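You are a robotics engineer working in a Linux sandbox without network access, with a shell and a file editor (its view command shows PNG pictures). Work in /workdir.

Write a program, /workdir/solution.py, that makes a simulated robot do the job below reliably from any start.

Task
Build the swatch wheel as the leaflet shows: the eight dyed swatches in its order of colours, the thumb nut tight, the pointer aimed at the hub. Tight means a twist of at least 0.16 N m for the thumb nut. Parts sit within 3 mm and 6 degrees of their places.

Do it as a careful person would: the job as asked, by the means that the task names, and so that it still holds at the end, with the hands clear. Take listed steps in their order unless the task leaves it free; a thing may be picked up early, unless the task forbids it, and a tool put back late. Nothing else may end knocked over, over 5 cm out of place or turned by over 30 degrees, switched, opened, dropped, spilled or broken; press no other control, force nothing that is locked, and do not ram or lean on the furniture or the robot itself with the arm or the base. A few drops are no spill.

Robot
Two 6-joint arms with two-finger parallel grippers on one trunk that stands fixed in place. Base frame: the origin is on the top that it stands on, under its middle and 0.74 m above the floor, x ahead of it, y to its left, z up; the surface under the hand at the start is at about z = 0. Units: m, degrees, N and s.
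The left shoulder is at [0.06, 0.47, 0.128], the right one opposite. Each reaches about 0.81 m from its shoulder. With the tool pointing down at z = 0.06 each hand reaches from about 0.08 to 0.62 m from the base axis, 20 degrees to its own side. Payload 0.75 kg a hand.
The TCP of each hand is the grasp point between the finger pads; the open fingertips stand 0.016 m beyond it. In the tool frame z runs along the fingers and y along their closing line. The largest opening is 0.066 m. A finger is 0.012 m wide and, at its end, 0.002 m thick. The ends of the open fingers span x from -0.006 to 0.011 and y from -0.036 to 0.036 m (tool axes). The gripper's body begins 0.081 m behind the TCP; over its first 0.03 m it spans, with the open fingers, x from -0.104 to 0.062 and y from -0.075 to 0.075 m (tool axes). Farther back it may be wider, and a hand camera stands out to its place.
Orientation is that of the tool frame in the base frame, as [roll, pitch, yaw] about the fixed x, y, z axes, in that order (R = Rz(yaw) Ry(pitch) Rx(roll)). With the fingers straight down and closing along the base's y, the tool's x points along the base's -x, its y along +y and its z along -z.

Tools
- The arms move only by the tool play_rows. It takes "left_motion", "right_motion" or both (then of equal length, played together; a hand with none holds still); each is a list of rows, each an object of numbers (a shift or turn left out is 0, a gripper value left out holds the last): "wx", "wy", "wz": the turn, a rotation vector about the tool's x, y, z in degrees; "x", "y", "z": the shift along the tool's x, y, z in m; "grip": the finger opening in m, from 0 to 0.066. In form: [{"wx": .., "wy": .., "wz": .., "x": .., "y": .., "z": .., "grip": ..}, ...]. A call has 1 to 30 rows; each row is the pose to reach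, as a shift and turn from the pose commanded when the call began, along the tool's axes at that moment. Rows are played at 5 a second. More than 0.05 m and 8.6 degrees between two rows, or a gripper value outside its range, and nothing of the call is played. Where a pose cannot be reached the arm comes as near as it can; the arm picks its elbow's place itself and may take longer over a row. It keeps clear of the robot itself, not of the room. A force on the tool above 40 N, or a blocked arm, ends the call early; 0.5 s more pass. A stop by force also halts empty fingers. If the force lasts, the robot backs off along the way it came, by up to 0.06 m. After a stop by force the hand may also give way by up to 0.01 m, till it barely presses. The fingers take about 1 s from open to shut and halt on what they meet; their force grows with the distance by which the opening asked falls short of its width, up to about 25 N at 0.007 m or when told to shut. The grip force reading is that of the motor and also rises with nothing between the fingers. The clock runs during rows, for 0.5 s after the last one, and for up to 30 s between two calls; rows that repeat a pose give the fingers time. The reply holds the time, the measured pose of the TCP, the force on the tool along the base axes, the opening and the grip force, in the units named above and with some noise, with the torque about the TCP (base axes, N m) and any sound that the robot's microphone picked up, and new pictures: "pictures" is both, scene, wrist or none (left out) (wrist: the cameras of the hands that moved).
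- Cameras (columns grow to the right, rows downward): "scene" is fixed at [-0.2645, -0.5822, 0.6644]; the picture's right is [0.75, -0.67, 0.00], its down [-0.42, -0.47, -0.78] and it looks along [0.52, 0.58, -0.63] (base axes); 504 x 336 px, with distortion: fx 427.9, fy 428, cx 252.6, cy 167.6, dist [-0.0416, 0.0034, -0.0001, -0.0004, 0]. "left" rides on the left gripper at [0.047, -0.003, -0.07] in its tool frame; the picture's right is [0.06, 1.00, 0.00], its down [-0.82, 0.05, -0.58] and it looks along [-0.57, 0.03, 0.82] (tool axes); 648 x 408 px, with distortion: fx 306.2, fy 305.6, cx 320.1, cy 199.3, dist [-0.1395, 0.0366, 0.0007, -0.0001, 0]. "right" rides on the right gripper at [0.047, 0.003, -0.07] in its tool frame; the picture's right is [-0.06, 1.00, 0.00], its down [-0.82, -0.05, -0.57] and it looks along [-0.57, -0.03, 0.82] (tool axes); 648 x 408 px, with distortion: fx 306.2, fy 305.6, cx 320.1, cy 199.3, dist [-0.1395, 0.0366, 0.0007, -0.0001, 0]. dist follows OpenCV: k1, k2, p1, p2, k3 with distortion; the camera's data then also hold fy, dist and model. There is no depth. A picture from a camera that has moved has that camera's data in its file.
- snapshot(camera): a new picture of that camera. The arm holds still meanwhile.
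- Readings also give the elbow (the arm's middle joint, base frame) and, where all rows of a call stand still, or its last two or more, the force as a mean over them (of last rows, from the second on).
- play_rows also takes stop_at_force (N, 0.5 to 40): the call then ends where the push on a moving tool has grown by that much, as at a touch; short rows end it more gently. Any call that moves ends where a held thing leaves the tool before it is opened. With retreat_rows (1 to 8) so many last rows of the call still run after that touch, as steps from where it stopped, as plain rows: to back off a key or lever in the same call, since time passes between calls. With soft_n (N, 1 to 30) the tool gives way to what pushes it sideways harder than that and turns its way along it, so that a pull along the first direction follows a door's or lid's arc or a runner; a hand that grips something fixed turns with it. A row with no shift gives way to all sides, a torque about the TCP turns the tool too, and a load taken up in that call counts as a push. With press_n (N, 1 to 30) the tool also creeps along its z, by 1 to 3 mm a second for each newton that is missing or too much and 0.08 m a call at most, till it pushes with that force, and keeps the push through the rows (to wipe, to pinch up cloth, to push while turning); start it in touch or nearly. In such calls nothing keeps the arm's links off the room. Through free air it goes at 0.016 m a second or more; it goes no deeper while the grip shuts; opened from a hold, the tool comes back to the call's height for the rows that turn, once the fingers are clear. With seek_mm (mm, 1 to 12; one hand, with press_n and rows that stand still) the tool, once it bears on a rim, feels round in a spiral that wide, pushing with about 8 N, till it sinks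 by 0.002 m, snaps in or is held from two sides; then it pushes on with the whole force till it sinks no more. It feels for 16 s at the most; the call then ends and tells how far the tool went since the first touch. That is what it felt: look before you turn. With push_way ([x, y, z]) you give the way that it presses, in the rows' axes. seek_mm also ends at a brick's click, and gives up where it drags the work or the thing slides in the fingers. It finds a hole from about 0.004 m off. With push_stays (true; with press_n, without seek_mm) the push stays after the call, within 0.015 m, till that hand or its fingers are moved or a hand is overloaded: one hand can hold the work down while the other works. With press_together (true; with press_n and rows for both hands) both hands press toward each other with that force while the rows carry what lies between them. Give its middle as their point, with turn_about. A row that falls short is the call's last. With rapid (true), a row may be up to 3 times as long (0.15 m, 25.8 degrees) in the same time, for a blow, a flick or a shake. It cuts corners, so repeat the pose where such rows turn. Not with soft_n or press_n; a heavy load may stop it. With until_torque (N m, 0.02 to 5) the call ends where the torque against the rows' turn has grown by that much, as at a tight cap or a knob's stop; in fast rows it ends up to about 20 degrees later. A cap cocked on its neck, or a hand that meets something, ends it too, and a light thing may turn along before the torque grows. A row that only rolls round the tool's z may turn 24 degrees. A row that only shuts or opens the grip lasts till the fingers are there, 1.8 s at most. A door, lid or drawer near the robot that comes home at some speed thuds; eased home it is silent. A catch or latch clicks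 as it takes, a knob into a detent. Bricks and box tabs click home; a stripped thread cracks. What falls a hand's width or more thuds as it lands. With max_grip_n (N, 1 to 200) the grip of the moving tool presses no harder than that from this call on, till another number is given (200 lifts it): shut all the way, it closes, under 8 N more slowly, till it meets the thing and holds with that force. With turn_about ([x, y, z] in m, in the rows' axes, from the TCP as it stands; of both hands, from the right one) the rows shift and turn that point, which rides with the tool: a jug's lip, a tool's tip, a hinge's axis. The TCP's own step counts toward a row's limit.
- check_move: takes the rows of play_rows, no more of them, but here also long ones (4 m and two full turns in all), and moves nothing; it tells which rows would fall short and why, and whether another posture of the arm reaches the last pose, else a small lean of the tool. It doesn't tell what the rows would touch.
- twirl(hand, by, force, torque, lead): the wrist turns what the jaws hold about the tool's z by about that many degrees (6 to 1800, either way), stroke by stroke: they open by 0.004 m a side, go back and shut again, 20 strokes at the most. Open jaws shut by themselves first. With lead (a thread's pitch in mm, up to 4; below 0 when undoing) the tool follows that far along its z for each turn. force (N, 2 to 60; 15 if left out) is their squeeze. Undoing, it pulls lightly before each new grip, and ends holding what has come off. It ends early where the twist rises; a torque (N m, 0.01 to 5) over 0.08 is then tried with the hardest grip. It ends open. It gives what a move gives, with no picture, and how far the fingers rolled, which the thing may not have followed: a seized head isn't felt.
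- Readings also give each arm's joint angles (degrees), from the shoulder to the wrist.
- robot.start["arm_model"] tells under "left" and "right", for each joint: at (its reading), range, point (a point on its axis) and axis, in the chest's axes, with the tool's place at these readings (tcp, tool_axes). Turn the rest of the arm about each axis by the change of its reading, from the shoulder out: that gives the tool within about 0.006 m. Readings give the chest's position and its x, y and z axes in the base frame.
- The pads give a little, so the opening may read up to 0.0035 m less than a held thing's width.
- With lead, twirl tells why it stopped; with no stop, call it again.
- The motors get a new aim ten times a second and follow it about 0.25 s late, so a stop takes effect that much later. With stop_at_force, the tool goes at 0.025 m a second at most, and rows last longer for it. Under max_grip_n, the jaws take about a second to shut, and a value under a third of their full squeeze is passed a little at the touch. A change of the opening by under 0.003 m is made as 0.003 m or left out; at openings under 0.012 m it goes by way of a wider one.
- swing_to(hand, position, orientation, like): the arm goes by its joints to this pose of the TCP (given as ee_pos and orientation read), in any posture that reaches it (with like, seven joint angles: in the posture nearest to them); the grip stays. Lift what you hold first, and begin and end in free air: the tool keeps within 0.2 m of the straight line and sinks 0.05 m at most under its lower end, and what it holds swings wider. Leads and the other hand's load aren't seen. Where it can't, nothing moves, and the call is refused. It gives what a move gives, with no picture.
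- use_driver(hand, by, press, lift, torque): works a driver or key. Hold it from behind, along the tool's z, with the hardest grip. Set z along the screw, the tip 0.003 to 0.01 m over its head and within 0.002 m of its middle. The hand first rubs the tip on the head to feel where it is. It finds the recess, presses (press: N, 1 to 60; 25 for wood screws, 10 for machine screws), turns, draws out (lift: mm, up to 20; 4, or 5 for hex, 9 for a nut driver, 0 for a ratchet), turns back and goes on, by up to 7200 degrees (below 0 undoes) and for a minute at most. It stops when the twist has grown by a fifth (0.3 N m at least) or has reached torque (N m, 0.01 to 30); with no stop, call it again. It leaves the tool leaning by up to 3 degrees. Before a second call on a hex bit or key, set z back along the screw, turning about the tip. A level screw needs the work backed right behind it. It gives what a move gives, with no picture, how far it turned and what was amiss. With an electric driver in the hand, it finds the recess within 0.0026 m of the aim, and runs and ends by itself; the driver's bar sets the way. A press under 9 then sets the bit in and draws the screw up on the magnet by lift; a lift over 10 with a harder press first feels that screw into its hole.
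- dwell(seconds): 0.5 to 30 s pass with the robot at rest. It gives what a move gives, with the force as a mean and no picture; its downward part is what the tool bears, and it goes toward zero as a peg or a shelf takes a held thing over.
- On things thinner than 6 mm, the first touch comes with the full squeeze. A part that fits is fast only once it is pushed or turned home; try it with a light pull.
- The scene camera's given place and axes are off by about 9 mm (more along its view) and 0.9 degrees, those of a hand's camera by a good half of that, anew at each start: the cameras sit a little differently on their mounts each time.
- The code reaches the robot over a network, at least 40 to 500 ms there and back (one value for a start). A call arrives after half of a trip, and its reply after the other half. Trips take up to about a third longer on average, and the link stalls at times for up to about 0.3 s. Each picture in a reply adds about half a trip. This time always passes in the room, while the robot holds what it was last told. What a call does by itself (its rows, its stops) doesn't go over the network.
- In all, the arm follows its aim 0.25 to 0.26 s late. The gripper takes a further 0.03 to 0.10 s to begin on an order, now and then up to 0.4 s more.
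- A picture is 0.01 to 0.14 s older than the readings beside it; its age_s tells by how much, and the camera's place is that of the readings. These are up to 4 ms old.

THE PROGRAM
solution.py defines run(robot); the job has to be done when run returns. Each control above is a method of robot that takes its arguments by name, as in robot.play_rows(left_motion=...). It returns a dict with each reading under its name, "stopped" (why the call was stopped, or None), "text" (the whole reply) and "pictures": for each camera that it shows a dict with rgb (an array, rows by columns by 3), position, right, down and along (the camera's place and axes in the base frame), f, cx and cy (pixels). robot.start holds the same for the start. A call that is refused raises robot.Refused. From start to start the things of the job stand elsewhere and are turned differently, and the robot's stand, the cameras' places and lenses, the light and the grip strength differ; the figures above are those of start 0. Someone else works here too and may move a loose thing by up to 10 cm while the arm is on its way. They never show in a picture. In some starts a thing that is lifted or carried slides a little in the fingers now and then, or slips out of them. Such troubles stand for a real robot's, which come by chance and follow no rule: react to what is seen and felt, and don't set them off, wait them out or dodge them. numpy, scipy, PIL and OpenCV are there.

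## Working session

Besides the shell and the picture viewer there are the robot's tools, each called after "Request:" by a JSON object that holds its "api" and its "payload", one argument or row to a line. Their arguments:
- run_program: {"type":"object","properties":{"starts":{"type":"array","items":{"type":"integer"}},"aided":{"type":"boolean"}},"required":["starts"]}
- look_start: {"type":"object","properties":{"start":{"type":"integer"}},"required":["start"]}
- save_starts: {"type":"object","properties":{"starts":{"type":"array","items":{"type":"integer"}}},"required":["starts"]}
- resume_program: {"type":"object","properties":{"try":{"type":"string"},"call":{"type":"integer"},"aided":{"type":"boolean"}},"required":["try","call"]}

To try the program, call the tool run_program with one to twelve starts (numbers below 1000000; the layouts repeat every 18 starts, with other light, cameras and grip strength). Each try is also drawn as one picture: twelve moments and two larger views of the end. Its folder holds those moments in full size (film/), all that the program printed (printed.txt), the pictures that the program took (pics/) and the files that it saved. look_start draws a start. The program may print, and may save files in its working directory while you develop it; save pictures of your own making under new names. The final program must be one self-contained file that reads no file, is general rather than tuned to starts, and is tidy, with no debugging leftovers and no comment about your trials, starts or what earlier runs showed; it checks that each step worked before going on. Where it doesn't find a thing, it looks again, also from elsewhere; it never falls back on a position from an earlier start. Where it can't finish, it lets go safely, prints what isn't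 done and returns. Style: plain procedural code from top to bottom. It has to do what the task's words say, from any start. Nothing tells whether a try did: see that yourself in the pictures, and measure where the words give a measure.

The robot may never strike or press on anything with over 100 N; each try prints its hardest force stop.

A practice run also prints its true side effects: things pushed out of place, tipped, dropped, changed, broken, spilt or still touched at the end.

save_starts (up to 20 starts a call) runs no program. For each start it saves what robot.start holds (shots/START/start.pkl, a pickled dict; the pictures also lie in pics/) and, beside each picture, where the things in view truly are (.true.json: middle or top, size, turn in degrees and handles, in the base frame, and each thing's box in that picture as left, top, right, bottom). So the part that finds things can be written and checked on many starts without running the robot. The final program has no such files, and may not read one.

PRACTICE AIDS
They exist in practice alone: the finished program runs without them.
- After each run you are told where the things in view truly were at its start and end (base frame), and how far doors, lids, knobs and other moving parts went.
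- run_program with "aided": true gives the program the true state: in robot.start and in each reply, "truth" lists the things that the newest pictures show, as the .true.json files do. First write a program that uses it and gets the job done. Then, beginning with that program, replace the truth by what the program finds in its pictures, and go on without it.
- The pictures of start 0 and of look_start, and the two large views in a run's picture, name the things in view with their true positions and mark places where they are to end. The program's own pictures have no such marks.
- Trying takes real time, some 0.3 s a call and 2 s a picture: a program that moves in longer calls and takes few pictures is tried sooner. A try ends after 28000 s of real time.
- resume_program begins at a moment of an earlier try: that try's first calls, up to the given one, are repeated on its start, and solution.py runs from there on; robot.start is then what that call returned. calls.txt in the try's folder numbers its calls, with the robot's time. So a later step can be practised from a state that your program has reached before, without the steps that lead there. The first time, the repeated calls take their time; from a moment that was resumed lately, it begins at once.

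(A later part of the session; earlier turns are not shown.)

```bash
cd /workdir && cat src/j_track.py src/l_job.py
```

```text
# ---------------------------------------------------------------- keeping track of the parts

# A part between the pads can only slide along them and swivel about their closing line.
HELD = np.array([0.0008, 0.0004, 0.0008, 0.5 * DEG, 1 * DEG, 0.7 * DEG])
SLIPPED = np.array([0.003, 0.0004, 0.002, 0.8 * DEG, 3 * DEG, 1.2 * DEG])
SLIPS = [(x, z, swivel) for swivel in (0, 5, -5, 12, -12, 25, -25)
         for x, z in ((0, 0), (0, 0.004), (0.003, 0), (-0.003, 0), (0, 0.008))]
ON_AXLE = np.array([0.003, 0.003, 0.0004, 0.4 * DEG, 0.4 * DEG, 8 * DEG])
WIDE = (14, 10, 7, 5, 3, 2)


def good(found, count=20):
    return found['share'] > 0.5 and found['count'] > count


def seat(job, name):
    """Where a part belongs."""
    if name in POCKET:
        pocket = flat(0, 0, 0, POCKET[name] * np.pi / 4) @ flat(POCKET_RADIUS, 0, SEAT['swatch'] - SEAT['wheel'])
        return job['at']['wheel'] @ pocket
    T = job['at']['stand'] @ flat(SOCKET_RADIUS * (name == 'pointer'), 0, SEAT[name])
    return flat(*T[:3, 3], job['wheel yaw'] if name == 'wheel' else yaw_of(T))


def base_of(job):
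    return 'wheel' if 'wheel' in job['placed'] else 'stand'


def riders(job):
    """The stand, or the wheel once that is on it, and the parts that turn with it."""
    base = base_of(job)
    return [base] + [name for name in job['placed'] if PARTS.index(base) < PARTS.index(name) and name != 'pointer']


def loose_parts(job):
    return [name for name in PARTS[1:] if name in job['at'] and name not in job['placed']]


def move_base(job, T):
    """Notes a new pose of the stand, or of the wheel on it, and takes along what is built so far."""
    step = T @ np.linalg.inv(job['at'][base_of(job)])
    job['at'].update({name: step @ job['at'][name] for name in riders(job)})
    if base_of(job) == 'wheel':
        job['at']['stand'], job['wheel yaw'] = flat(*T[:2, 3], BOARD, yaw_of(job['at']['stand'])), yaw_of(T)
        job['at']['collar'] = seat(job, 'collar')


def built(job):
    """The base and its riders as one shape."""
    edges, solids = [], []
    for number, name in enumerate(riders(job)):
        shape, T = SHAPE[kind_of(name)], inv(job['at'][base_of(job)]) @ job['at'][name]
        rows = shape['edges'].copy()
        rows[:, :12] = (rows[:, :12].reshape(-1, 3) @ T[:3, :3].T).reshape(-1, 12)
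        rows[:, :3] += T[:3, 3]
        rows[:, 12:14] += 1000 * number * (rows[:, 12:14] >= 0)
        edges.append(rows)
        solids += [planes @ inv(T) for planes in shape['solids']]
    return {'edges': np.vstack(edges), 'solids': solids}


def fit_level(view, shape, guesses, others):
    """Fits a level shape from one guess after another, till it fits well."""
    best = None
    for guess in guesses:
        found = fit([view], shape, guess, ON_AXLE, others, WIDE)
        if best is None or merit(found) > merit(best) + 0.04:
            best = found
        if best['share'] > 0.72 and best['count'] > 20:
            break
    return best


def see_base(job, view, T=None):
    """Measures where the stand, or the wheel on it, is; tells whether the view agrees with where it was thought to be."""
    T = job['at'][base_of(job)] if T is None else T
    guesses = [flat(*T[:2, 3], BOARD + SEAT.get(base_of(job), 0), yaw_of(T) + spin * DEG) for spin in (0, 8, -8, 15, -15, 22)]
    found = fit_level(view, built(job), guesses, others_than(job, *riders(job)))
    note('  base', found['share'], found['count'], mm(offset(found['pose'], T)))  #dev
    if good(found, 50):
        move_base(job, found['pose'])
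    return good(found) or found['count'] <= 50


def see_socket(job, view):
    """Measures how the stand is turned under the wheel; tells whether its socket is seen."""
    guesses = [job['at']['stand'] @ flat(0, 0, 0, spin * DEG) @ flat(shift, 0, 0)
               for spin in sorted(range(-24, 25, 4), key=abs) for shift in (0, 0.003, -0.003, 0.006, -0.006)]
    found = fit_level(view, SHAPE['stand'], guesses, others_than(job, 'stand'))
    note('  socket', found['share'], found['count'], mm(offset(found['pose'], job['at']['stand'])))  #dev
    seen = good(found) and found['share'] > 0.65
    if seen:
        job['at']['stand'] = found['pose']
    return seen


def find_base(job, view):
    """Seeks the stand, or the wheel on it, by its edges round where it was; tells whether it is found."""
    study(job, view)
    T, shape = job['at'][base_of(job)], built(job)
    for span, step, spins in ((0.13, 0.003, range(0, 360, 45)), (0.004, 0.002, range(0, 360, 2))):
        places = T[:3, 3] + cuboid(*[np.arange(-span, span + 1e-6, step)] * 2, (0,))
        guesses = [best_place(view, shape, places, flat(0, 0, 0, yaw_of(T) + spin * DEG)) for spin in spins]
        T = max(guesses, key=lambda guess: guess[0])[1]
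    return see_base(job, view, T)


def match_colours(job, view):
    """Notes which of its eight like turns the wheel has, by the colours of the swatches in it."""
    study(job, view)
    T, face = job['at']['wheel'], cuboid((-0.005, 0.005, 0.015), (-0.012, 0, 0.012), (0.017,))
    scores = np.zeros(8)
    for name in set(POCKET) & set(job['placed']):
        mask = coloured(view, name).astype(np.uint8)
        for k in range(8):
            pixels = pixels_of(view, carry(T @ flat(0, 0, 0, k * np.pi / 4) @ inv(T) @ job['at'][name], face))
            scores[k] += (sample(mask, pixels[:, None])[:, 0] * inside(view, pixels)).mean()
    note('  colours', scores)  #dev
    if scores.max() > 2 * scores[0] + 0.6:
        move_base(job, T @ flat(0, 0, 0, scores.argmax() * np.pi / 4))


def forget(job, name):
    note('  FORGET', name)  #dev
    job['last seen'][name] = job['at'].pop(name)[:3, 3]


def see_loose(job, view, name):
    """Measures where a loose part is; tells whether it is about where it was thought to be."""
    before = job['at'][name]
    found = locate(job, [view], name, before)
    note('  loose', name, found['share'], found['count'], mm(offset(found['pose'], before)))  #dev
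    if not good(found) or found['share'] < 0.7 and norm(offset(found['pose'], before)[:3]) > 0.004:
        forget(job, name)
        return False
    job['at'][name] = found['pose']
    return True


def see_held(job, arm, view):
    """Measures how the part lies in the fingers; tells whether it is seen there."""
    name, held = arm['holds']
    back = inv(view['tool'])
    near = dict(view, camera=back @ view['camera'], blinds=[(shape, back @ T, grow) for shape, T, grow in view['blinds']])
    best = fit([near], SHAPE[kind_of(name)], held, HELD, (), (6, 4, 3, 2))
    score = merit(best) + 0.05 - 80 * abs(best['pose'][1, 3])
    for x, z, swivel in SLIPS if best['share'] < 0.68 else ():
        guess = pose(PAD + (x, -held[1, 3], z), turn((0, swivel * DEG, 0))) @ pose(-PAD) @ held
        found = fit([near], SHAPE[kind_of(name)], guess, SLIPPED, (), (8, 6, 4, 3, 2, 2))
        slip = offset(found['pose'], held)
        rating = merit(found) - 10 * norm(slip[:3]) - 0.3 * norm(slip[3:]) - 80 * abs(found['pose'][1, 3])
        if rating > score:
            best, score = found, rating
    note('  held', name, score, best['share'], best['count'], mm(offset(best['pose'], held)), 'gap', arm['gap'] * 1e3)  #dev
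    if not good(best):
        note('  NOT SEEN IN HAND', name)  #dev
        return False
    arm['holds'], job['at'][name] = (name, best['pose']), view['tool'] @ best['pose']
    return True


def seated(job, view, name):
    """Whether a part is seen in its place; if it is seen elsewhere, that is noted."""
    goal = seat(job, name)
    if name == 'wheel':
        goal = goal @ flat(0, 0, 0, -wrap(yaw_of(goal) - yaw_of(job['at'][name]), np.pi / 4))
    guesses = [job['at'][name], goal] + [goal @ flat(0, 0, 0, k * np.pi / 2) for k in (1, 2, 3) if name == 'pointer']
    free = max((refit(job, [view], name, guess) for guess in guesses), key=merit)
    if not good(free):
        note('  NOT SEEN seated', name, free['share'], free['count'])  #dev
        return False
    guess = flat(*free['pose'][:2, 3], goal[2, 3], yaw_of(free['pose']))
    resting = refit(job, [view], name, guess, ON_AXLE / 2, (6, 4, 3, 2))
    T = job['at'][name] = (resting if resting['share'] > free['share'] - 0.15 else free)['pose']
    error = offset(T, goal)
    note('  seated?', name, free['share'], resting['share'], free['count'], mm(offset(free['pose'], goal)), mm(error))  #dev
    turned = name not in ROUND and name != 'wheel' and abs(error[5]) > 4 * DEG
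    return not turned and norm(error[:2]) < 0.0025 and abs(error[2]) < 0.002 and tilt_of(T) < 4 * DEG


def nearer_arm(job, point):
    return min((job[hand] for hand in HANDS), key=lambda arm: norm(arm['shoulder'] - point))


def looks_at(job, point, distance, rolls=(0, 110, -110)):
    """Yields views of a point from several sides."""
    for roll in rolls:
        view = look_at(job, nearer_arm(job, point), point, roll * DEG, distance)
        if view is not None:
            yield view


def search(job, name):
    """Looks for a part round where it was last seen, then all over the field; tells whether it is found."""
    last = job['last seen'].pop(name, job['board'][:3, 3]) * (1, 1, 0) + 0.02 * UP
    field = sorted((np.r_[spot, 0.02] for hand in HANDS for spot, _, _ in FIELD_LOOKS[hand]), key=lambda spot: norm(spot - last))
    views = []
    for spot, rolls in [(last, (0, 110, -110))] + [(spot, (roll,)) for roll in (60, -90) for spot in field]:
        on_build = bool(norm((spot - job['at']['stand'][:3, 3])[:2]) < 0.2)
        for view in looks_at(job, spot, 0.27, rolls):
            views = [view] + views[:2]
            for heights in [None] + [(BOARD + height,) for height in (0.016, 0.045, 0.062, 0.08, 0.093)] * on_build:
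                if find(job, views, name, heights):
                    note('found', name, heights, mm(job['at'][name][:3, 3]), tilt_of(job['at'][name]) / DEG)  #dev
                    say_truth(name)  #dev
                    return True
    return False


def miss_parts(job, view):
    """Forgets the loose parts that a view should show and doesn't."""
    for name in loose_parts(job):
        found = refit(job, [view], name, job['at'][name])
        if found['count'] > 25 and found['share'] < 0.35:
            note('  missing', name, found['share'], found['count'])  #dev
            forget(job, name)


def take_stock(job):
    """Looks at the build and the parts round it from above."""
    for view in looks_at(job, job['at'][base_of(job)][:3, 3], 0.3):
        if see_base(job, view) or find_base(job, view):
            if base_of(job) == 'wheel':
                match_colours(job, view)
            miss_parts(job, view)
            return
    raise Trouble(f'the {base_of(job)} is not in sight')


def review(job, names, point, distance):
    """Gives those of the parts that none of the looks at a point shows in their places."""
    for view in looks_at(job, point, distance):
        see_base(job, view)
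        names = [name for name in names if not seated(dict(job, at=dict(job['at'])), view, name)]
        if not names:
            break
    return names


# ---------------------------------------------------------------- the job

def handy_yaw(job, name):
    """The wheel's yaw at which the pockets of this swatch and the next two face the right arm."""
    return bearing(job['right'], job['at']['stand'][:3, 3]) + np.pi - (POCKET[name] + 1) * np.pi / 4


def foresee(job, name):
    """The job as it will stand when this part's turn comes, with the wheel turned handy for a swatch."""
    later = dict(job, at=dict(job['at']), placed=list(job['placed']))
    for earlier in PARTS[1:PARTS.index(name)]:
        if earlier not in later['placed']:
            later['at'][earlier] = seat(later, earlier)
            later['placed'].append(earlier)
    if name in POCKET:
        move_base(later, flat(*later['at']['wheel'][:3, 3], handy_yaw(job, name)))
    return later


def offer_pocket(job, name):
    """Turns the wheel if a swatch is hard to put in as it stands."""
    now, then = (last_move(each, name, job['at'][name], seat(each, name)) for each in (job, foresee(job, name)))
    if then and (not now or now[0] > then[0] + 1):
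        turn_wheel(job, handy_yaw(job, name), 5 * DEG)


def set_aside(job, name):
    """Takes a part to a free spot from which it can go on; tells whether it lies there."""
    later = foresee(job, name)
    move = staging_move(job, name, later, seat(later, name))
    note('set aside', name, move and mm(move[3][:3, 3]))  #dev
    if move is None:
        return push(job, name)
    return pick(job, move[1], name, move[2]) and set_down(job, move[1], move[3])


def under_wheel(job, name):
    """Whether the wheel would come down on a loose part, or keep the hands from it."""
    T, later = job['at'][name], foresee(job, name)
    corners = carry(inv(job['at']['stand']) @ T, SHAPE[kind_of(name)]['rough'])
    spare = norm(corners[:, :2]).min() - SHAPE['wheel']['radius']
    return spare < 0.008 or spare < 0.06 and not picks(later, name, T, grips(name, 50))


def can_grip(job, name, without=()):
    rest = dict(job, at={other: T for other, T in job['at'].items() if other not in without})
    return bool(picks(rest, name, job['at'][name], all_grips(name)))


def in_the_way(job, name):
    """The loose parts that have to go before this one can be mounted, those that can be gripped first."""
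    others = [other for other in loose_parts(job) if other != name]
    others.sort(key=lambda other: norm((job['at'][other] - job['at'][name])[:2, 3]))
    blocking = [other for other in others if name == 'wheel' and under_wheel(job, other)]
    if not can_grip(job, name) and can_grip(job, name, others):
        blocking += [other for other in others if can_grip(job, name, [other])] or others[:3]
    return sorted(blocking, key=lambda other: not can_grip(job, other))


def advance(job, name):
    """Takes a part into its place, by way of free spots where one grip won't do; tells whether it sits there."""
    for step in range(6):
        others = in_the_way(job, name)
        if others:
            if not set_aside(job, others[0]):
                return False
            continue
        if name in POCKET:
            offer_pocket(job, name)
        move = last_move(job, name, job['at'][name], seat(job, name))
        if move:
            return pick(job, move[1], name, move[2]) and insert(job, move[1])
        if not set_aside(job, name):
            return False
    return False


def near_seat(job, name):
    return name in job['at'] and norm((job['at'][name] - seat(job, name))[:2, 3]) < 0.007


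def lies_home(job, name):
    """Whether a part that was not seen to go home is there after all."""
    home = near_seat(job, name) and not review(job, [name], seat(job, name)[:3, 3], 0.18)
    if home:
        job['at'][name] = flat(*seat(job, name)[:3, 3], yaw_of(job['at'][name]))
    return home


def mount(job, name):
    """Brings a part into its place; after a try that fails it empties the hands and looks round anew."""
    job['tried'] = []
    for attempt in range(8):
        for other in list(job['last seen']):
            search(job, other)
        if name not in job['at'] and not search(job, name):
            raise Trouble(f'the {name} is nowhere to be seen')
        if name == 'nut':
            if not near_seat(job, name):
                advance(job, name)
            done = near_seat(job, name) and not any(job[hand]['holds'] for hand in HANDS) and screw_down(job)
        else:
            done = lies_home(job, name) or advance(job, name)
        if done:
            job['placed'].append(name)
            if name == 'wheel':
                T = job['at'][name]
                move_base(job, flat(*T[:3, 3], job['wheel yaw'] + wrap(yaw_of(T) - job['wheel yaw'], np.pi / 4)))
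            say_truth(name)  #dev
            checkpoint(job, name)  #dev
            return
        note('FAILED TRY', name)  #dev
        empty_hands(job)
        if not job['last seen']:
            take_stock(job)
            for view in looks_at(job, job['at'][name][:3, 3], 0.25, (0,)) if name in job['at'] else ():
                miss_parts(job, view)
    raise Trouble(f'the {name} would not go into its place')


def empty_hands(job):
    for hand in HANDS:
        if still_holds(job, job[hand]):
            put_away(job, job[hand])


def check_and_mend(job, names):
    """Looks at the build, and mounts anew those of the parts that are not in their places."""
    for name in review(job, names, job['at']['wheel'][:3, 3] + 0.02 * UP, 0.24):
        note('MEND', name)  #dev
        job['placed'].remove(name)
        forget(job, name)
        mount(job, name)


def build(job):
    """Follows the leaflet."""
    job['wheel yaw'] = handy_yaw(job, 'green')
    for name in PARTS[1:]:
        if name in job['placed']:  #dev
            continue  #dev
        if name == 'wheel':
            take_stock(job)
        if name == 'cover':
            check_and_mend(job, list(POCKET))
            turn_wheel(job, yaw_of(job['at']['stand']), 0.5 * DEG)
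        mount(job, name)
    check_and_mend(job, ['pointer'])


def run(robot):
    job = begin(robot)
    try:
        survey(job)
        checkpoint(job, 'survey')  #dev
        build(job)
        print('The swatch wheel is built.')
    except (Trouble, robot.Refused) as trouble:
        print(f'Stopped: {trouble}. Not done:', ', '.join(name for name in PARTS[1:] if name not in job['placed']))
        note('STOPPED', trouble)  #dev
    try:
        empty_hands(job)
        for hand in HANDS:
            park(job, job[hand])
    except (Trouble, robot.Refused) as trouble:
        print(f'The hands are not clear: {trouble}.')
```

```bash
cd /workdir && cat src/k_hand.py
```

```text
# ---------------------------------------------------------------- picking and putting

TIGHT, PITCH, STROKE = 0.16, 0.00125, 156 * DEG


def lower(job, arm, goal, speed=0.004):
    """Takes the tool down to a goal; tells whether it got there or was held up."""
    played = slide(job, arm, goal, speed)
    note('    lower', mm(offset(tool(arm), goal)), np.array(job['reply'][arm['hand'] + '_force']))  #dev
    return played and tool(arm)[2, 3] < goal[2, 3] + 0.005


def ease_down(job, arm, goal):
    """Lowers the held part; where it is held up, leads it round in small circles till it finds its way."""
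    lower(job, arm, goal)
    for radius in (0.002, 0.003, 0.004):
        if 0.0025 < tool(arm)[2, 3] - goal[2, 3] < 0.01 and still_holds(job, arm):
            circling = [pose(radius * heading(angle)) @ goal for angle in np.arange(0, 400, 30) * DEG]
            follow(job, arm, [joints_for(arm, T) for T in circling + [goal]])
            note('    circle', radius * 1e3, mm(offset(tool(arm), goal)))  #dev
    return still_holds(job, arm) and tool(arm)[2, 3] < goal[2, 3] + 0.0035


def rise(job, arm, height):
    slide(job, arm, pose(height * UP) @ tool(arm), 0.012)


def close_in(job, arm, goal):
    """Brings the open fingers down round a part; tells whether they got there."""
    above = pose(0.016 * UP) @ goal
    if lower(job, arm, above, 0.01):
        trim(job, arm, above, PAD, 0.0012, 0.003, 1.5 * DEG)
        if lower(job, arm, pose(0.0005 * UP) @ goal):
            trim(job, arm, goal, PAD, 0.0009, 0.0008, 1.5 * DEG)
            return True
    note('  HELD UP closing in', mm(offset(tool(arm), goal)))  #dev
    slide(job, arm, pose(HOVER * UP) @ goal, 0.012)
    return False


def grips_well(arm, name):
    return abs(arm['gap'] + 0.001 - GRIP[kind_of(name)][0]) < 0.003


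def still_holds(job, arm):
    """Whether the part is between the fingers yet; if not, they open, lest they have shut on something else."""
    if arm['holds'] and arm['gap'] < 0.7 * GRIP[kind_of(arm['holds'][0])][0]:
        name, arm['holds'] = arm['holds'][0], None
        note('  LOST', name, arm['gap'] * 1e3)  #dev
        forget(job, name)
        set_grip(job, arm, opening_for(name, 0.006))
    return bool(arm['holds'])


def lift_for(job, name):
    """How far a part has to rise to be free; one on the axle has to clear its end."""
    T = job['at'][name]
    on_axle = norm((T - job['at']['stand'])[:2, 3]) < 0.008
    return max(HOVER, on_axle * (BOARD + AXLE_TOP + 0.012 - T[2, 3]))


def pick(job, arm, name, G):
    """Takes a part up; tells whether it is in the hand."""
    note('pick', name, arm['hand'], joints_for(arm, job['at'][name] @ G) / DEG)  #dev
    make_way(job, arm)
    height = lift_for(job, name)
    if not travel(job, arm, joints_for(arm, pose(height * UP) @ job['at'][name] @ G), opening_for(name)):
        return False
    if not see_loose(job, look(job, arm), name):
        return False
    job['tried'].append(job['at'][name] @ G)
    if slack(joints_for(arm, job['at'][name] @ G)) < -2 * DEG or not close_in(job, arm, job['at'][name] @ G):
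        return False
    set_grip(job, arm, 0)
    if not grips_well(arm, name):
        note('  WRONG GAP', arm['gap'] * 1e3)  #dev
        set_grip(job, arm, opening_for(name))
        rise(job, arm, height)
        return False
    arm['holds'] = (name, nudge(inv(G), offset(inv(tool(arm)) @ job['at'][name], inv(G)) * (1, 0, 1, 0, 1, 0)))
    rise(job, arm, height)
    return still_holds(job, arm) and see_held(job, arm, look(job, arm))


def push(job, name):
    """Pushes a part that no grip reaches a little way over the ground; tells whether it is found again."""
    cost, arm, first, last = min(pushes(job, name), key=lambda way: way[0], default=(np.inf, None, None, None))
    note('PUSH', name, cost)  #dev
    if arm is None:
        return False
    make_way(job, arm)
    travel(job, arm, joints_for(arm, pose(HOVER * UP) @ first), NARROW)
    if close_in(job, arm, first):
        slide(job, arm, last, 0.004)
        slide(job, arm, tool(arm) @ pose((0, 0, -HOVER)), 0.012)
    forget(job, name)
    return search(job, name)


def let_go(job, arm, height):
    name = arm['holds'][0]
    set_grip(job, arm, opening_for(name, 0.006 if name in POCKET else 0.012))
    arm['holds'] = None
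    slide(job, arm, tool(arm) @ pose((0, 0, -height)), 0.012)


def bring_over(job, arm, goal, height):
    """Carries the held part to a height over a goal; gives the goal's spin that suits the arm best, or None."""
    name, held = arm['holds']
    cost, P = best_goal(job, arm, name, inv(held), [(goal, height, 0)], obstacles(job, name) - 0.003 * UP)
    note('put', name, cost, joints_for(arm, P @ inv(held)) / DEG)  #dev
    arrived = cost < np.inf and travel(job, arm, joints_for(arm, pose(height * UP) @ P @ inv(held)))
    return inv(goal) @ P if still_holds(job, arm) and arrived else None


def set_down(job, arm, goal):
    """Sets the held part down at a free spot; tells whether it is seen there."""
    name = arm['holds'][0]
    spin = bring_over(job, arm, goal, HOVER)
    if spin is None:
        return False
    see_held(job, arm, look(job, arm))
    held = arm['holds'][1]
    goal = goal @ spin @ inv(held)
    if lower(job, arm, pose(0.006 * UP) @ goal, 0.008):
        trim(job, arm, pose(0.005 * UP) @ goal, held[:3, 3], 0.003, 0.0015)
    lower(job, arm, pose(-0.001 * UP) @ goal, 0.003)
    if not still_holds(job, arm):
        return False
    let_go(job, arm, HOVER)
    see_loose(job, look(job, arm), name)
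    say_truth(name)  #dev
    return name in job['at']


def put_away(job, arm):
    """Empties a hand at the nearest free spot that it reaches in this grip."""
    name, held = arm['holds']
    note('PUT AWAY', name)  #dev
    points, spots = obstacles(job, name), free_spots(job, name)
    for face in faces_of(kind_of(name)):
        for spot in spots:
            goals = [(P, HOVER, 0) for P in layings(name, spot, face)]
            cost, P = best_goal(job, arm, name, inv(held), goals, points)
            if cost < np.inf and tips_clear(job, P @ inv(held), arm['gap']):
                set_down(job, arm, P)
                if not still_holds(job, arm):
                    return
    raise Trouble(f'there is no room to put the {name} down')


def line_up(job, arm):
    """Brings the held part to just over where it begins to fit; gives the tool's pose at its seat, or None."""
    name = arm['holds'][0]
    spin = bring_over(job, arm, seat(job, name), hover_over(name))
    if spin is None:
        return None
    view = look(job, arm)
    if not (see_held(job, arm, view) and (see_socket if name == 'pointer' else see_base)(job, view)):
        return None
    held = arm['holds'][1]
    goal = seat(job, name) @ spin @ inv(held)
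    if slack(joints_for(arm, goal)) < -3 * DEG:
        return None
    if name in POCKET:
        trim(job, arm, pose(0.024 * UP) @ goal, held[:3, 3], 0.0012, 0.004)
    lower(job, arm, pose((entry_of(name) + 0.005) * UP) @ goal)
    if job['at'][name][2, 3] > seat(job, name)[2, 3] + entry_of(name):
        trim(job, arm, pose((entry_of(name) + 0.004) * UP) @ goal, held[:3, 3], height=0.0015)
    return goal


def insert(job, arm):
    """Puts the held part in its place, or starts the nut on its thread; tells whether it is seen there."""
    name = arm['holds'][0]
    entry = entry_of(name)
    stages = [height for height in (entry - 0.007, entry - 0.022) if height > 0.005] + [-0.0012 if name in POCKET else 0]
    for attempt in range(3):
        goal = line_up(job, arm)
        if goal is None or not still_holds(job, arm):
            return False
        if name == 'nut':
            done = lower(job, arm, pose((entry - 0.003) * UP) @ goal)
            if done:
                roll_to(job, arm, min(arm['q'][5] + 140 * DEG, STROKE), 8 * DEG)
        else:
            done = all(ease_down(job, arm, pose(height * UP) @ goal) for height in stages)
        if done and still_holds(job, arm):
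            let_go(job, arm, max(entry + 0.005, HOVER))
            view = look(job, arm)
            see_base(job, view)
            return seated(job, view, name)
        slide(job, arm, pose(hover_over(name) * UP) @ goal, 0.008)
        if not still_holds(job, arm):
            return False
    return False


def reach_for(job, name, roll, opening):
    """Brings the open fingers of the nearer arm straight down round a part on the axle; gives that arm, or None."""
    arm = nearer_arm(job, job['at'][name][:3, 3])
    G = grip_pose(name, bearing(arm, job['at'][name][:3, 3]) + np.pi - roll, 0)
    make_way(job, arm)
    travel(job, arm, joints_for(arm, flat(*job['at'][name][:3, 3] + 0.05 * UP) @ G), opening)
    if see_base(job, look(job, arm)) and close_in(job, arm, flat(*job['at']['stand'][:2, 3], job['at'][name][2, 3]) @ G):
        return arm
    return None


def stroke(job, arm, idle):
    """Turns the gripped nut as far as the wrist goes; tells whether it has become tight.

    Fingers that slip round the nut would push the stand away, so it goes by small steps once the twist rises.
    """
    twists, gap = np.zeros(1), arm['gap']
    while arm['q'][5] < STROKE and arm['gap'] > gap - 0.0015 and (twists > 0.1).sum() < 9:
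        if twists[-1] < 0.1:
            roll_to(job, arm, STROKE, 8 * DEG, until_torque=0.08)
        twists = np.r_[twists, roll_to(job, arm, arm['q'][5] + 4 * DEG, 4 * DEG) - idle]
        note('    twist', arm['q'][5] / DEG, twists[-1], idle, arm['gap'] * 1e3)  #dev
        # The readings are noisy: the fewer of them, the farther they have to lie over the mark.
        if any((twists > TIGHT + margin).sum() >= count for margin, count in ((0.15, 1), (0.08, 2), (0.03, 5))):
            return True
    return False


def screw_down(job):
    """Screws the started nut down, stroke by stroke; tells whether it is tight in its place."""
    opening, idle, tight = opening_for('nut', 0.01), [], False
    arm = reach_for(job, 'nut', 0, opening)
    if arm is None:
        return False
    for count in range(12):
        idle.append(roll_to(job, arm, -STROKE, 22 * DEG))
        if not see_base(job, look(job, arm)):
            break
        job['at']['nut'] = flat(*job['at']['stand'][:2, 3], max(job['at']['nut'][2, 3], seat(job, 'nut')[2, 3]))
        trim(job, arm, job['at']['nut'] @ grip_pose('nut', yaw_of(tool(arm)), 0), PAD, 0.0007, 0.0012)
        set_grip(job, arm, 0)
        gripped = grips_well(arm, 'nut')
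        tight = gripped and stroke(job, arm, np.median(idle))
        job['at']['nut'][2, 3] -= PITCH * (arm['q'][5] + STROKE) / (2 * np.pi)
        set_grip(job, arm, opening)
        if tight or not gripped:
            break
    rise(job, arm, HOVER)
    view = look(job, arm)
    see_base(job, view)
    return tight and (seated(job, view, 'nut') or not review(job, ['nut'], seat(job, 'nut')[:3, 3], 0.18))


def turn_wheel(job, yaw, tolerance):
    """Turns the wheel by its hub."""
    opening = opening_for('wheel', 0.012)
    for attempt in range(6):
        by = wrap(yaw - job['wheel yaw'])
        if abs(by) < tolerance + 0.4 * DEG * attempt:
            return
        note('turn wheel', by / DEG)  #dev
        arm = reach_for(job, 'wheel', by / 2, opening)
        if arm is None:
            take_stock(job)
            continue
        set_grip(job, arm, GRIP['wheel'][0] - 0.003)
        before = tool(arm)
        follow(job, arm, [arm['q'] - np.eye(6)[5] * wrap(yaw - job['wheel yaw'])])
        move_base(job, job['at']['wheel'] @ flat(0, 0, 0, yaw_of(tool(arm)) - yaw_of(before)))
        set_grip(job, arm, opening)
        rise(job, arm, 0.06)
        view = look(job, arm)
        see_base(job, view)
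        match_colours(job, view)
    raise Trouble('the wheel does not turn')
```

```bash
cd /workdir && cat src/d_arm.py src/e_room.py
```

```text
# ---------------------------------------------------------------- the arms

HANDS = ('left', 'right')
OPEN = 0.066
UPPER_ARM, FOREARM, HAND = np.array([0.06, 0.0, 0.3]), 0.3, 0.2
JOINT_LOW = np.array([-100, -95, 24, -100, 15, -170]) * DEG
JOINT_HIGH = np.array([100, 66, 165, 100, 122, 170]) * DEG
# How far a joint stays behind its aim through friction, and how far it sags under the arm's weight.
FRICTION = np.array([0.2, 0.48, 0.48, 0.15, 0.16, 0.25]) * DEG
SAG_SHOULDER, SAG_ELBOW = 2.15 * DEG, 0.56 * DEG


def read_pose(reply, hand):
    axes = Rotation.from_euler('xyz', reply[hand + '_orientation'], degrees=True).as_matrix()
    return pose(reply[hand + '_ee_pos'], axes)


def linkage(arm, q):
    """The tool's pose at these joint angles, and a point and the axis of each joint."""
    waist = turn((0, 0, q[0]))
    elbow = arm['shoulder'] + waist @ turn((0, q[1], 0)) @ UPPER_ARM
    fore = waist @ turn((0, q[1] + q[2], 0))
    wrist = elbow + FOREARM * fore[:, 2]
    rolled = fore @ turn((0, 0, q[3]))
    axes = rolled @ turn((0, q[4], 0)) @ turn((0, 0, q[5]))
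    return (pose(wrist + HAND * axes[:, 2], axes),
            np.array([arm['shoulder'], arm['shoulder'], elbow, wrist, wrist, wrist]),
            np.array([UP, waist[:, 1], waist[:, 1], fore[:, 2], rolled[:, 1], axes[:, 2]]))


def jacobian(arm, q, point):
    _, points, axes = linkage(arm, q)
    return np.c_[np.cross(axes, point - points), axes].T


def joints_of(arm, T):
    """Joint angles, elbow up, for a pose as the motors read it; beyond the arm's reach the elbow is straight."""
    wrist = T[:3, 3] - HAND * T[:3, 2] - arm['shoulder']
    upper, span = norm(UPPER_ARM), norm(wrist)
    waist = np.arctan2(wrist[1], wrist[0])
    rise = np.arctan2(norm(wrist[:2]), wrist[2]) - np.arccos(
        np.clip((upper ** 2 + span ** 2 - FOREARM ** 2) / (2 * upper * span), -1, 1))
    fore = rise + np.arccos(np.clip((span ** 2 - upper ** 2 - FOREARM ** 2) / (2 * upper * FOREARM), -1, 1))
    M = (turn((0, 0, waist)) @ turn((0, fore, 0))).T @ T[:3, :3]
    shoulder = rise - np.arctan2(UPPER_ARM[0], UPPER_ARM[2])
    return np.array([waist, shoulder, fore - shoulder, np.arctan2(M[1, 2], M[0, 2]),
                     np.arccos(np.clip(M[2, 2], -1, 1)), np.arctan2(M[2, 1], -M[2, 0])])


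def footing(arm):
    """Carries poses of the arm as drawn to where its foot truly stands."""
    return nudge(pose(arm['shoulder']), arm['error'][6:12]) @ pose(-arm['shoulder'])


def true_pose(arm, q):
    return footing(arm) @ linkage(arm, q + arm['error'][:6])[0]


def joints_for(arm, T):
    """What the joints read when the tool is truly at T."""
    return joints_of(arm, inv(footing(arm)) @ T) - arm['error'][:6]


def slack(q):
    """How far the joints are from their nearest end; below 0 where they cannot be."""
    return min((q - JOINT_LOW).min(), (JOINT_HIGH - q).min())


def tool(arm):
    return true_pose(arm, arm['q'])


def sag(arm, q):
    reach = norm((linkage(arm, q)[1][3] - arm['shoulder'])[:2])
    return np.array([0, SAG_SHOULDER * reach, SAG_ELBOW, 0, 0, 0])


def take_in(job, reply):
    job['reply'] = reply
    for hand in HANDS:
        arm = job[hand]
        arm['q'], arm['gap'] = joints_of(arm, read_pose(reply, hand)), reply[hand + '_finger_gap']
        if arm['holds']:
            job['at'][arm['holds'][0]] = tool(arm) @ arm['holds'][1]
    return reply


def play(job, arm, aims, grip=None, **options):
    """Plays joint aims as rows; tells whether all were played."""
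    for first in range(0, len(aims), 30):
        rows, back = [], inv(linkage(arm, arm['aim'])[0])
        for aim in aims[first:first + 30]:
            step = back @ linkage(arm, aim)[0]
            rows.append(dict(zip(('x', 'y', 'z', 'wx', 'wy', 'wz'), map(float, np.r_[step[:3, 3], turn_of(step) / DEG]))))
            if grip is not None:
                rows[-1]['grip'] = float(np.clip(grip, 0, OPEN))
        reply = take_in(job, job['robot'].play_rows(**{arm['hand'] + '_motion': rows}, **options))
        if reply['stopped'] or 'out of reach' in reply['text']:
            for each in (job[hand] for hand in HANDS):
                each['aim'], each['aim known'] = each['q'] - sag(each, each['q']), False
            return False
        arm['aim'] = aim
    return True


def follow(job, arm, path, speed=0.04, grip=None, **options):
    """Leads the joints through a path of angles, at most speed metres a row, aiming ahead of sag and friction."""
    aims, aim, q = [], arm['aim'], arm['q']
    for goal in path:
        way = np.sign(goal - q) * (np.abs(goal - q) > 0.02 * DEG)
        end = goal - sag(arm, goal) + way * FRICTION
        start = q - sag(arm, q) + way * FRICTION
        for count in range(1, 200):
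            rows = [start + (end - start) * (i + 1) / count for i in range(count)]
            poses = [linkage(arm, row)[0] for row in [aim] + rows]
            steps = np.array([offset(a, b) for a, b in zip(poses[1:], poses)])
            if (norm(steps[:, :3]).max() < 0.048 and norm(steps[:, 3:]).max() < 8.4 * DEG
                    and norm(true_pose(arm, goal)[:3, 3] - true_pose(arm, q)[:3, 3]) <= speed * count):
                break
        aims, aim, q = aims + rows, end, goal
    return play(job, arm, aims + [aim], grip, **options)


def slide(job, arm, goal, speed=0.02, grip=None, **options):
    """Takes the tool along a straight line."""
    start = tool(arm)
    step = offset(goal, start)
    count = int(np.ceil(max(norm(step[:3]) / speed, norm(step[3:]) / (7 * DEG)) + 1e-6))
    path = [joints_for(arm, nudge(start, step * (i + 1) / count)) for i in range(count)]
    return follow(job, arm, path, 0.045, grip, **options)


def trim(job, arm, goal, point=(0, 0, 0), across=0.0005, height=0.001, tilt=1.0 * DEG):
    """Brings a point of the tool to where it is with the tool at goal.

    The joints stick and jump, so as few as will do are moved, and one that stays stuck is led further ahead.
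    """
    want, ahead = goal @ pose(point), np.zeros(6)
    scale = np.array([across, across, height, tilt, tilt, 0.7 * DEG])
    for attempt in range(9):
        now = tool(arm) @ pose(point)
        error = offset(want, now) / scale
        if np.abs(error).max() < 1 + 0.1 * attempt:
            break
        J = jacobian(arm, arm['q'], now[:3, 3]) / scale[:, None]
        for free in ([3, 4, 5], [1, 3, 4, 5], [0, 1, 3, 4, 5], [0, 1, 2, 3, 4, 5]):
            step = np.zeros(6)
            step[free] = np.linalg.lstsq(J[:, free], error, rcond=None)[0]
            if np.abs(J @ step - error).max() < 0.8:
                break
        step[np.abs(J * step).max(0) < 0.5] = 0
        before, way = arm['q'], np.sign(step)
        follow(job, arm, [before + step + way * ahead])
        ahead = ((arm['q'] - before) * way < 0.35 * np.abs(step)) * (ahead + 0.3 * FRICTION + 0.05 * DEG)
    note('    trim', attempt, mm(offset(tool(arm) @ pose(point), want)))  #dev


def set_grip(job, arm, opening):
    play(job, arm, [arm['aim']] * 2, opening)


def roll_to(job, arm, angle, step, **options):
    """Turns the last joint alone, by at most step a row; gives the torque against it (N m) at the end."""
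    by = angle - arm['q'][5]
    count = 1 + int(abs(by) / step)
    play(job, arm, [arm['aim'] + np.eye(6)[5] * by * min(row / count, 1) for row in range(1, count + 2)], **options)
    return -np.sign(by) * np.dot(job['reply'][arm['hand'] + '_ft_torque'], tool(arm)[:3, 2])


def swing(job, arm, q):
    """Takes the arm to joint angles by the robot's own way, after which its aim is known exactly."""
    aim = q - sag(arm, q)
    T = linkage(arm, aim)[0]
    mirror = np.array([-1, 1, 1, -1, 1, -1]) if arm['hand'] == 'left' else 1
    take_in(job, job['robot'].swing_to(
        hand=arm['hand'], position=T[:3, 3].tolist(), like=np.insert(aim * mirror / DEG, 2, 0).tolist(),
        orientation=Rotation.from_matrix(T[:3, :3]).as_euler('xyz', degrees=True).tolist()))
    arm['aim'], arm['aim known'] = aim, True


def camera_pose(picture):
    axes = np.c_[picture['right'], picture['down'], picture['along']]
    return pose(picture['position'], Rotation.from_matrix(axes).as_matrix())


def aim_view(arm, view):
    """Sets a view's camera and the fingers that block it from what is known of the arm."""
    view['tool'] = true_pose(arm, view['q'])
    view['camera'] = view['tool'] @ nudge(arm['mount'], arm['error'][12:])
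    view['blinds'] = [(FINGER[side], view['tool'] @ pose((0, side * view['gap'] / 2, 0)), 0.0012) for side in FINGER]
    return view


def look(job, arm):
    return view_of(arm, job['robot'].snapshot(camera=arm['hand'])['pictures'][arm['hand']])


def view_of(arm, picture):
    arm['q'] = joints_of(arm, camera_pose(picture) @ inv(arm['mount']))
    view = dict(picture, hand=arm['hand'], q=arm['q'], gap=arm['gap'], seen={})
    view['dist'] = np.asarray(view['dist'], float)
    view['soft'] = cv2.GaussianBlur(view['rgb'].astype(np.float32), (0, 0), 0.7)
    return aim_view(arm, view)


def begin(robot):
    start = robot.start
    job = {'robot': robot, 'at': {}, 'placed': [], 'last seen': {}, 'tried': [], 'level': set(), 'board': flat(0.31, 0.04, 0)}
    for hand in HANDS:
        job[hand] = {'hand': hand, 'error': np.zeros(18), 'holds': None, 'aim known': False,
                     'shoulder': np.add(start['chest position'], start['arm_model'][hand]['point'][1]),
                     'mount': inv(read_pose(start, hand)) @ camera_pose(start['pictures'][hand])}
    take_in(job, start)
    return job


# ---------------------------------------------------------------- room to move

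MAST = np.array([(*p, z) for z in np.arange(0, 0.3, 0.02) for p in circle(np.interp(z, (0.04, 0.06, 0.12), (0.05, 0.036, 0.022)), 12)])
FOOT = np.array([(*p, z) for z in (0.01, 0.04, 0.07) for p in circle(0.115, 90) if p[0] > -0.02])
BOARD_HALF = np.array([0.15, 0.43])
FINGERTIP = 0.0157
HIGH = 0.19
SIGHT = unit(np.array([0.0, -0.22, 1.0]))


def cuboid(xs, ys, zs):
    return np.array([(x, y, z) for x in xs for y in ys for z in zs])


BODY = [cuboid((-0.104, 0.062), (-0.075, 0.075), (-0.081, -0.13)),
        cuboid((0.025, 0.07), (-0.025, 0.025), (-0.06, -0.1)), cuboid((-0.04, 0.04), (-0.04, 0.04), (-0.13, -0.24))]
JAW = np.r_[cuboid((-0.006, 0.011), (0, 0.002), (FINGERTIP,)), cuboid((-0.035, 0.03), (0, 0.042), (-0.081,))]
BODY_PLANES, JAW_PLANES = [hull(block) for block in BODY], hull(JAW)


def downward(azimuth, lean=0.0):
    """Tool axes with the fingers down and the camera's side toward the azimuth, leant about the closing line."""
    return turn((0, 0, azimuth)) @ np.diag([1.0, -1.0, -1.0]) @ turn((0, lean, 0))


def bearing(arm, point):
    return np.arctan2(*(point[:2] - arm['shoulder'][:2])[::-1])


def on_board(job, points):
    """How far points lie inside the board's outline."""
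    return (BOARD_HALF - np.abs(carry(inv(job['board']), points)[..., :2])).min(-1)


def ground(job, points):
    return np.where(on_board(job, points) > -0.002, BOARD, TABLE)


def free_room(job, points):
    """How far points keep from the camera's mast and from the leaflet, which leans back behind the board."""
    x, y, z = carry(inv(job['board']), points).T
    leaflet = np.maximum(BOARD_HALF[0] + 0.02 + 0.5 * z - x, np.abs(y - 0.02) - 0.25)
    return min(np.maximum(leaflet, z - 0.3).min(), norm(points[:, :2]).min() - 0.022)


def obstacles(job, *but):
    """Points on the robot's mast and feet, and on the edges of all parts but those named."""
    points = [carry(T, SHAPE[kind_of(name)]['rough']) for name, T in job['at'].items() if name not in but]
    return np.vstack(points + [MAST] + [FOOT + job[hand]['shoulder'] * (1, 1, 0) for hand in HANDS])


def clearance(job, T, opening, points):
    """The room left round the hand; the body's counts less, since it needs more."""
    local = carry(inv(T), points[norm(points - T[:3, 3]) < 0.25])
    jaw = np.c_[local[:, 0], np.abs(local[:, 1]) - opening / 2, local[:, 2]]
    body = carry(T, np.vstack(BODY))
    room = [free_room(job, body), body[:, 2].min() - BOARD]
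    room += [(local @ planes[:, :3].T + planes[:, 3]).max(1).min(initial=1) for planes in BODY_PLANES]
    return min(min(room) - 0.006, (jaw @ JAW_PLANES[:, :3].T + JAW_PLANES[:, 3]).max(1).min(initial=1))


def raised(arm, q, height):
    """Joint angles with the tool at least that high, turned up and drawn in where the arm would fall short."""
    T = true_pose(arm, q)
    if T[2, 3] >= height:
        return q
    out = heading(bearing(arm, T[:3, 3]))
    for back in np.arange(0, 0.1, 0.005):
        step = np.r_[(height - T[2, 3]) * UP - 0.5 * back * out, 5 * back * np.cross(out, UP)]
        lifted = joints_for(arm, nudge(T, step))
        if slack(lifted) > 0:
            break
    return np.clip(lifted, JOINT_LOW, JOINT_HIGH)


def route(arm, q, height, rolling):
    """Joint angles that lead up to a height and across to above q, the wrist rolling over that stretch of the way."""
    first, last = raised(arm, arm['q'], height), raised(arm, q, height)
    path = []
    for done in np.linspace(0, 1, 3 + int(np.abs(last - first).max() / 0.14)):
        path.append(raised(arm, first + (last - first) * np.r_[[done] * 5, np.interp(done, rolling, (0, 1))], height))
    return path


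def room_along(job, arm, path):
    name, held = arm['holds'] or (None, None)
    points, room = obstacles(job, name), 1.0
    for T in (true_pose(arm, q) for q in path):
        room = min(room, clearance(job, T, arm['gap'], points))
        if name:
            corners = carry(T @ held, SHAPE[kind_of(name)]['corners'])
            middle = corners.mean(0)
            aside = norm((points - middle)[:, :2]) - norm((corners - middle)[:, :2]).max()
            room = min(room, np.maximum(aside, corners[:, 2].min() - points[:, 2]).min())
    return room


def travel(job, arm, q, grip=None):
    """Takes the tool up, across and down to where the joints have these angles; a part is carried low."""
    if not arm['aim known']:
        swing(job, arm, raised(arm, np.clip(arm['q'], JOINT_LOW, JOINT_HIGH), tool(arm)[2, 3] + 0.02))
    best, room = None, -1
    for height in (0.09, 0.11, 0.13, 0.15, 0.17) * bool(arm['holds']) + (HIGH, HIGH + 0.04):
        for rolling in ((0, 1), (0.5, 1), (0, 0.5), (0.35, 0.65)):
            path = route(arm, q, height, rolling)
            gain = min(room_along(job, arm, path), 0.02) - room
            if gain > 0.002:
                best, room = path, room + gain
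            if room >= 0.018:
                return follow(job, arm, best + [q], 0.04, grip)
    note('  tight travel', room)  #dev
    return follow(job, arm, best + [q], 0.04, grip)


def park(job, arm):
    """Folds the arm up over its own end of the table."""
    place = arm['shoulder'] * (1, 1.04, 0) + (0.27, 0, 0.27)
    q = joints_for(arm, pose(place, downward(np.pi, -20 * DEG)))
    if np.abs(q - arm['q']).max() > 3 * DEG:
        travel(job, arm, q)


def make_way(job, arm):
    park(job, job['left' if arm['hand'] == 'right' else 'right'])


def viewpoint(job, arm, target, roll, distance):
    """Joint angles from which the hand's camera sees a point, with the wrist rolled about that far; or None."""
    way = bearing(arm, target)
    points = obstacles(job)
    for extra in (0, -0.3, 0.3, -0.6, 0.6):
        for lean in np.array([0, 10, 20, -10, 30, 40, 50]) * DEG:
            axes = turn(lean * np.cross(heading(way), UP)) @ downward(way + np.pi + roll + extra)
            T = pose(target - axes @ carry(arm['mount'], distance * SIGHT), axes)
            q = joints_for(arm, T)
            if slack(q) > 2 * DEG and T[2, 3] > 0.06 and clearance(job, T, OPEN, points) > 0.02:
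                return q
    return None


def look_at(job, arm, target, roll, distance):
    q = viewpoint(job, arm, np.asarray(target, float), roll, distance)
    if q is None:
        return None
    make_way(job, arm)
    travel(job, arm, q, grip=OPEN)
    return look(job, arm)
```

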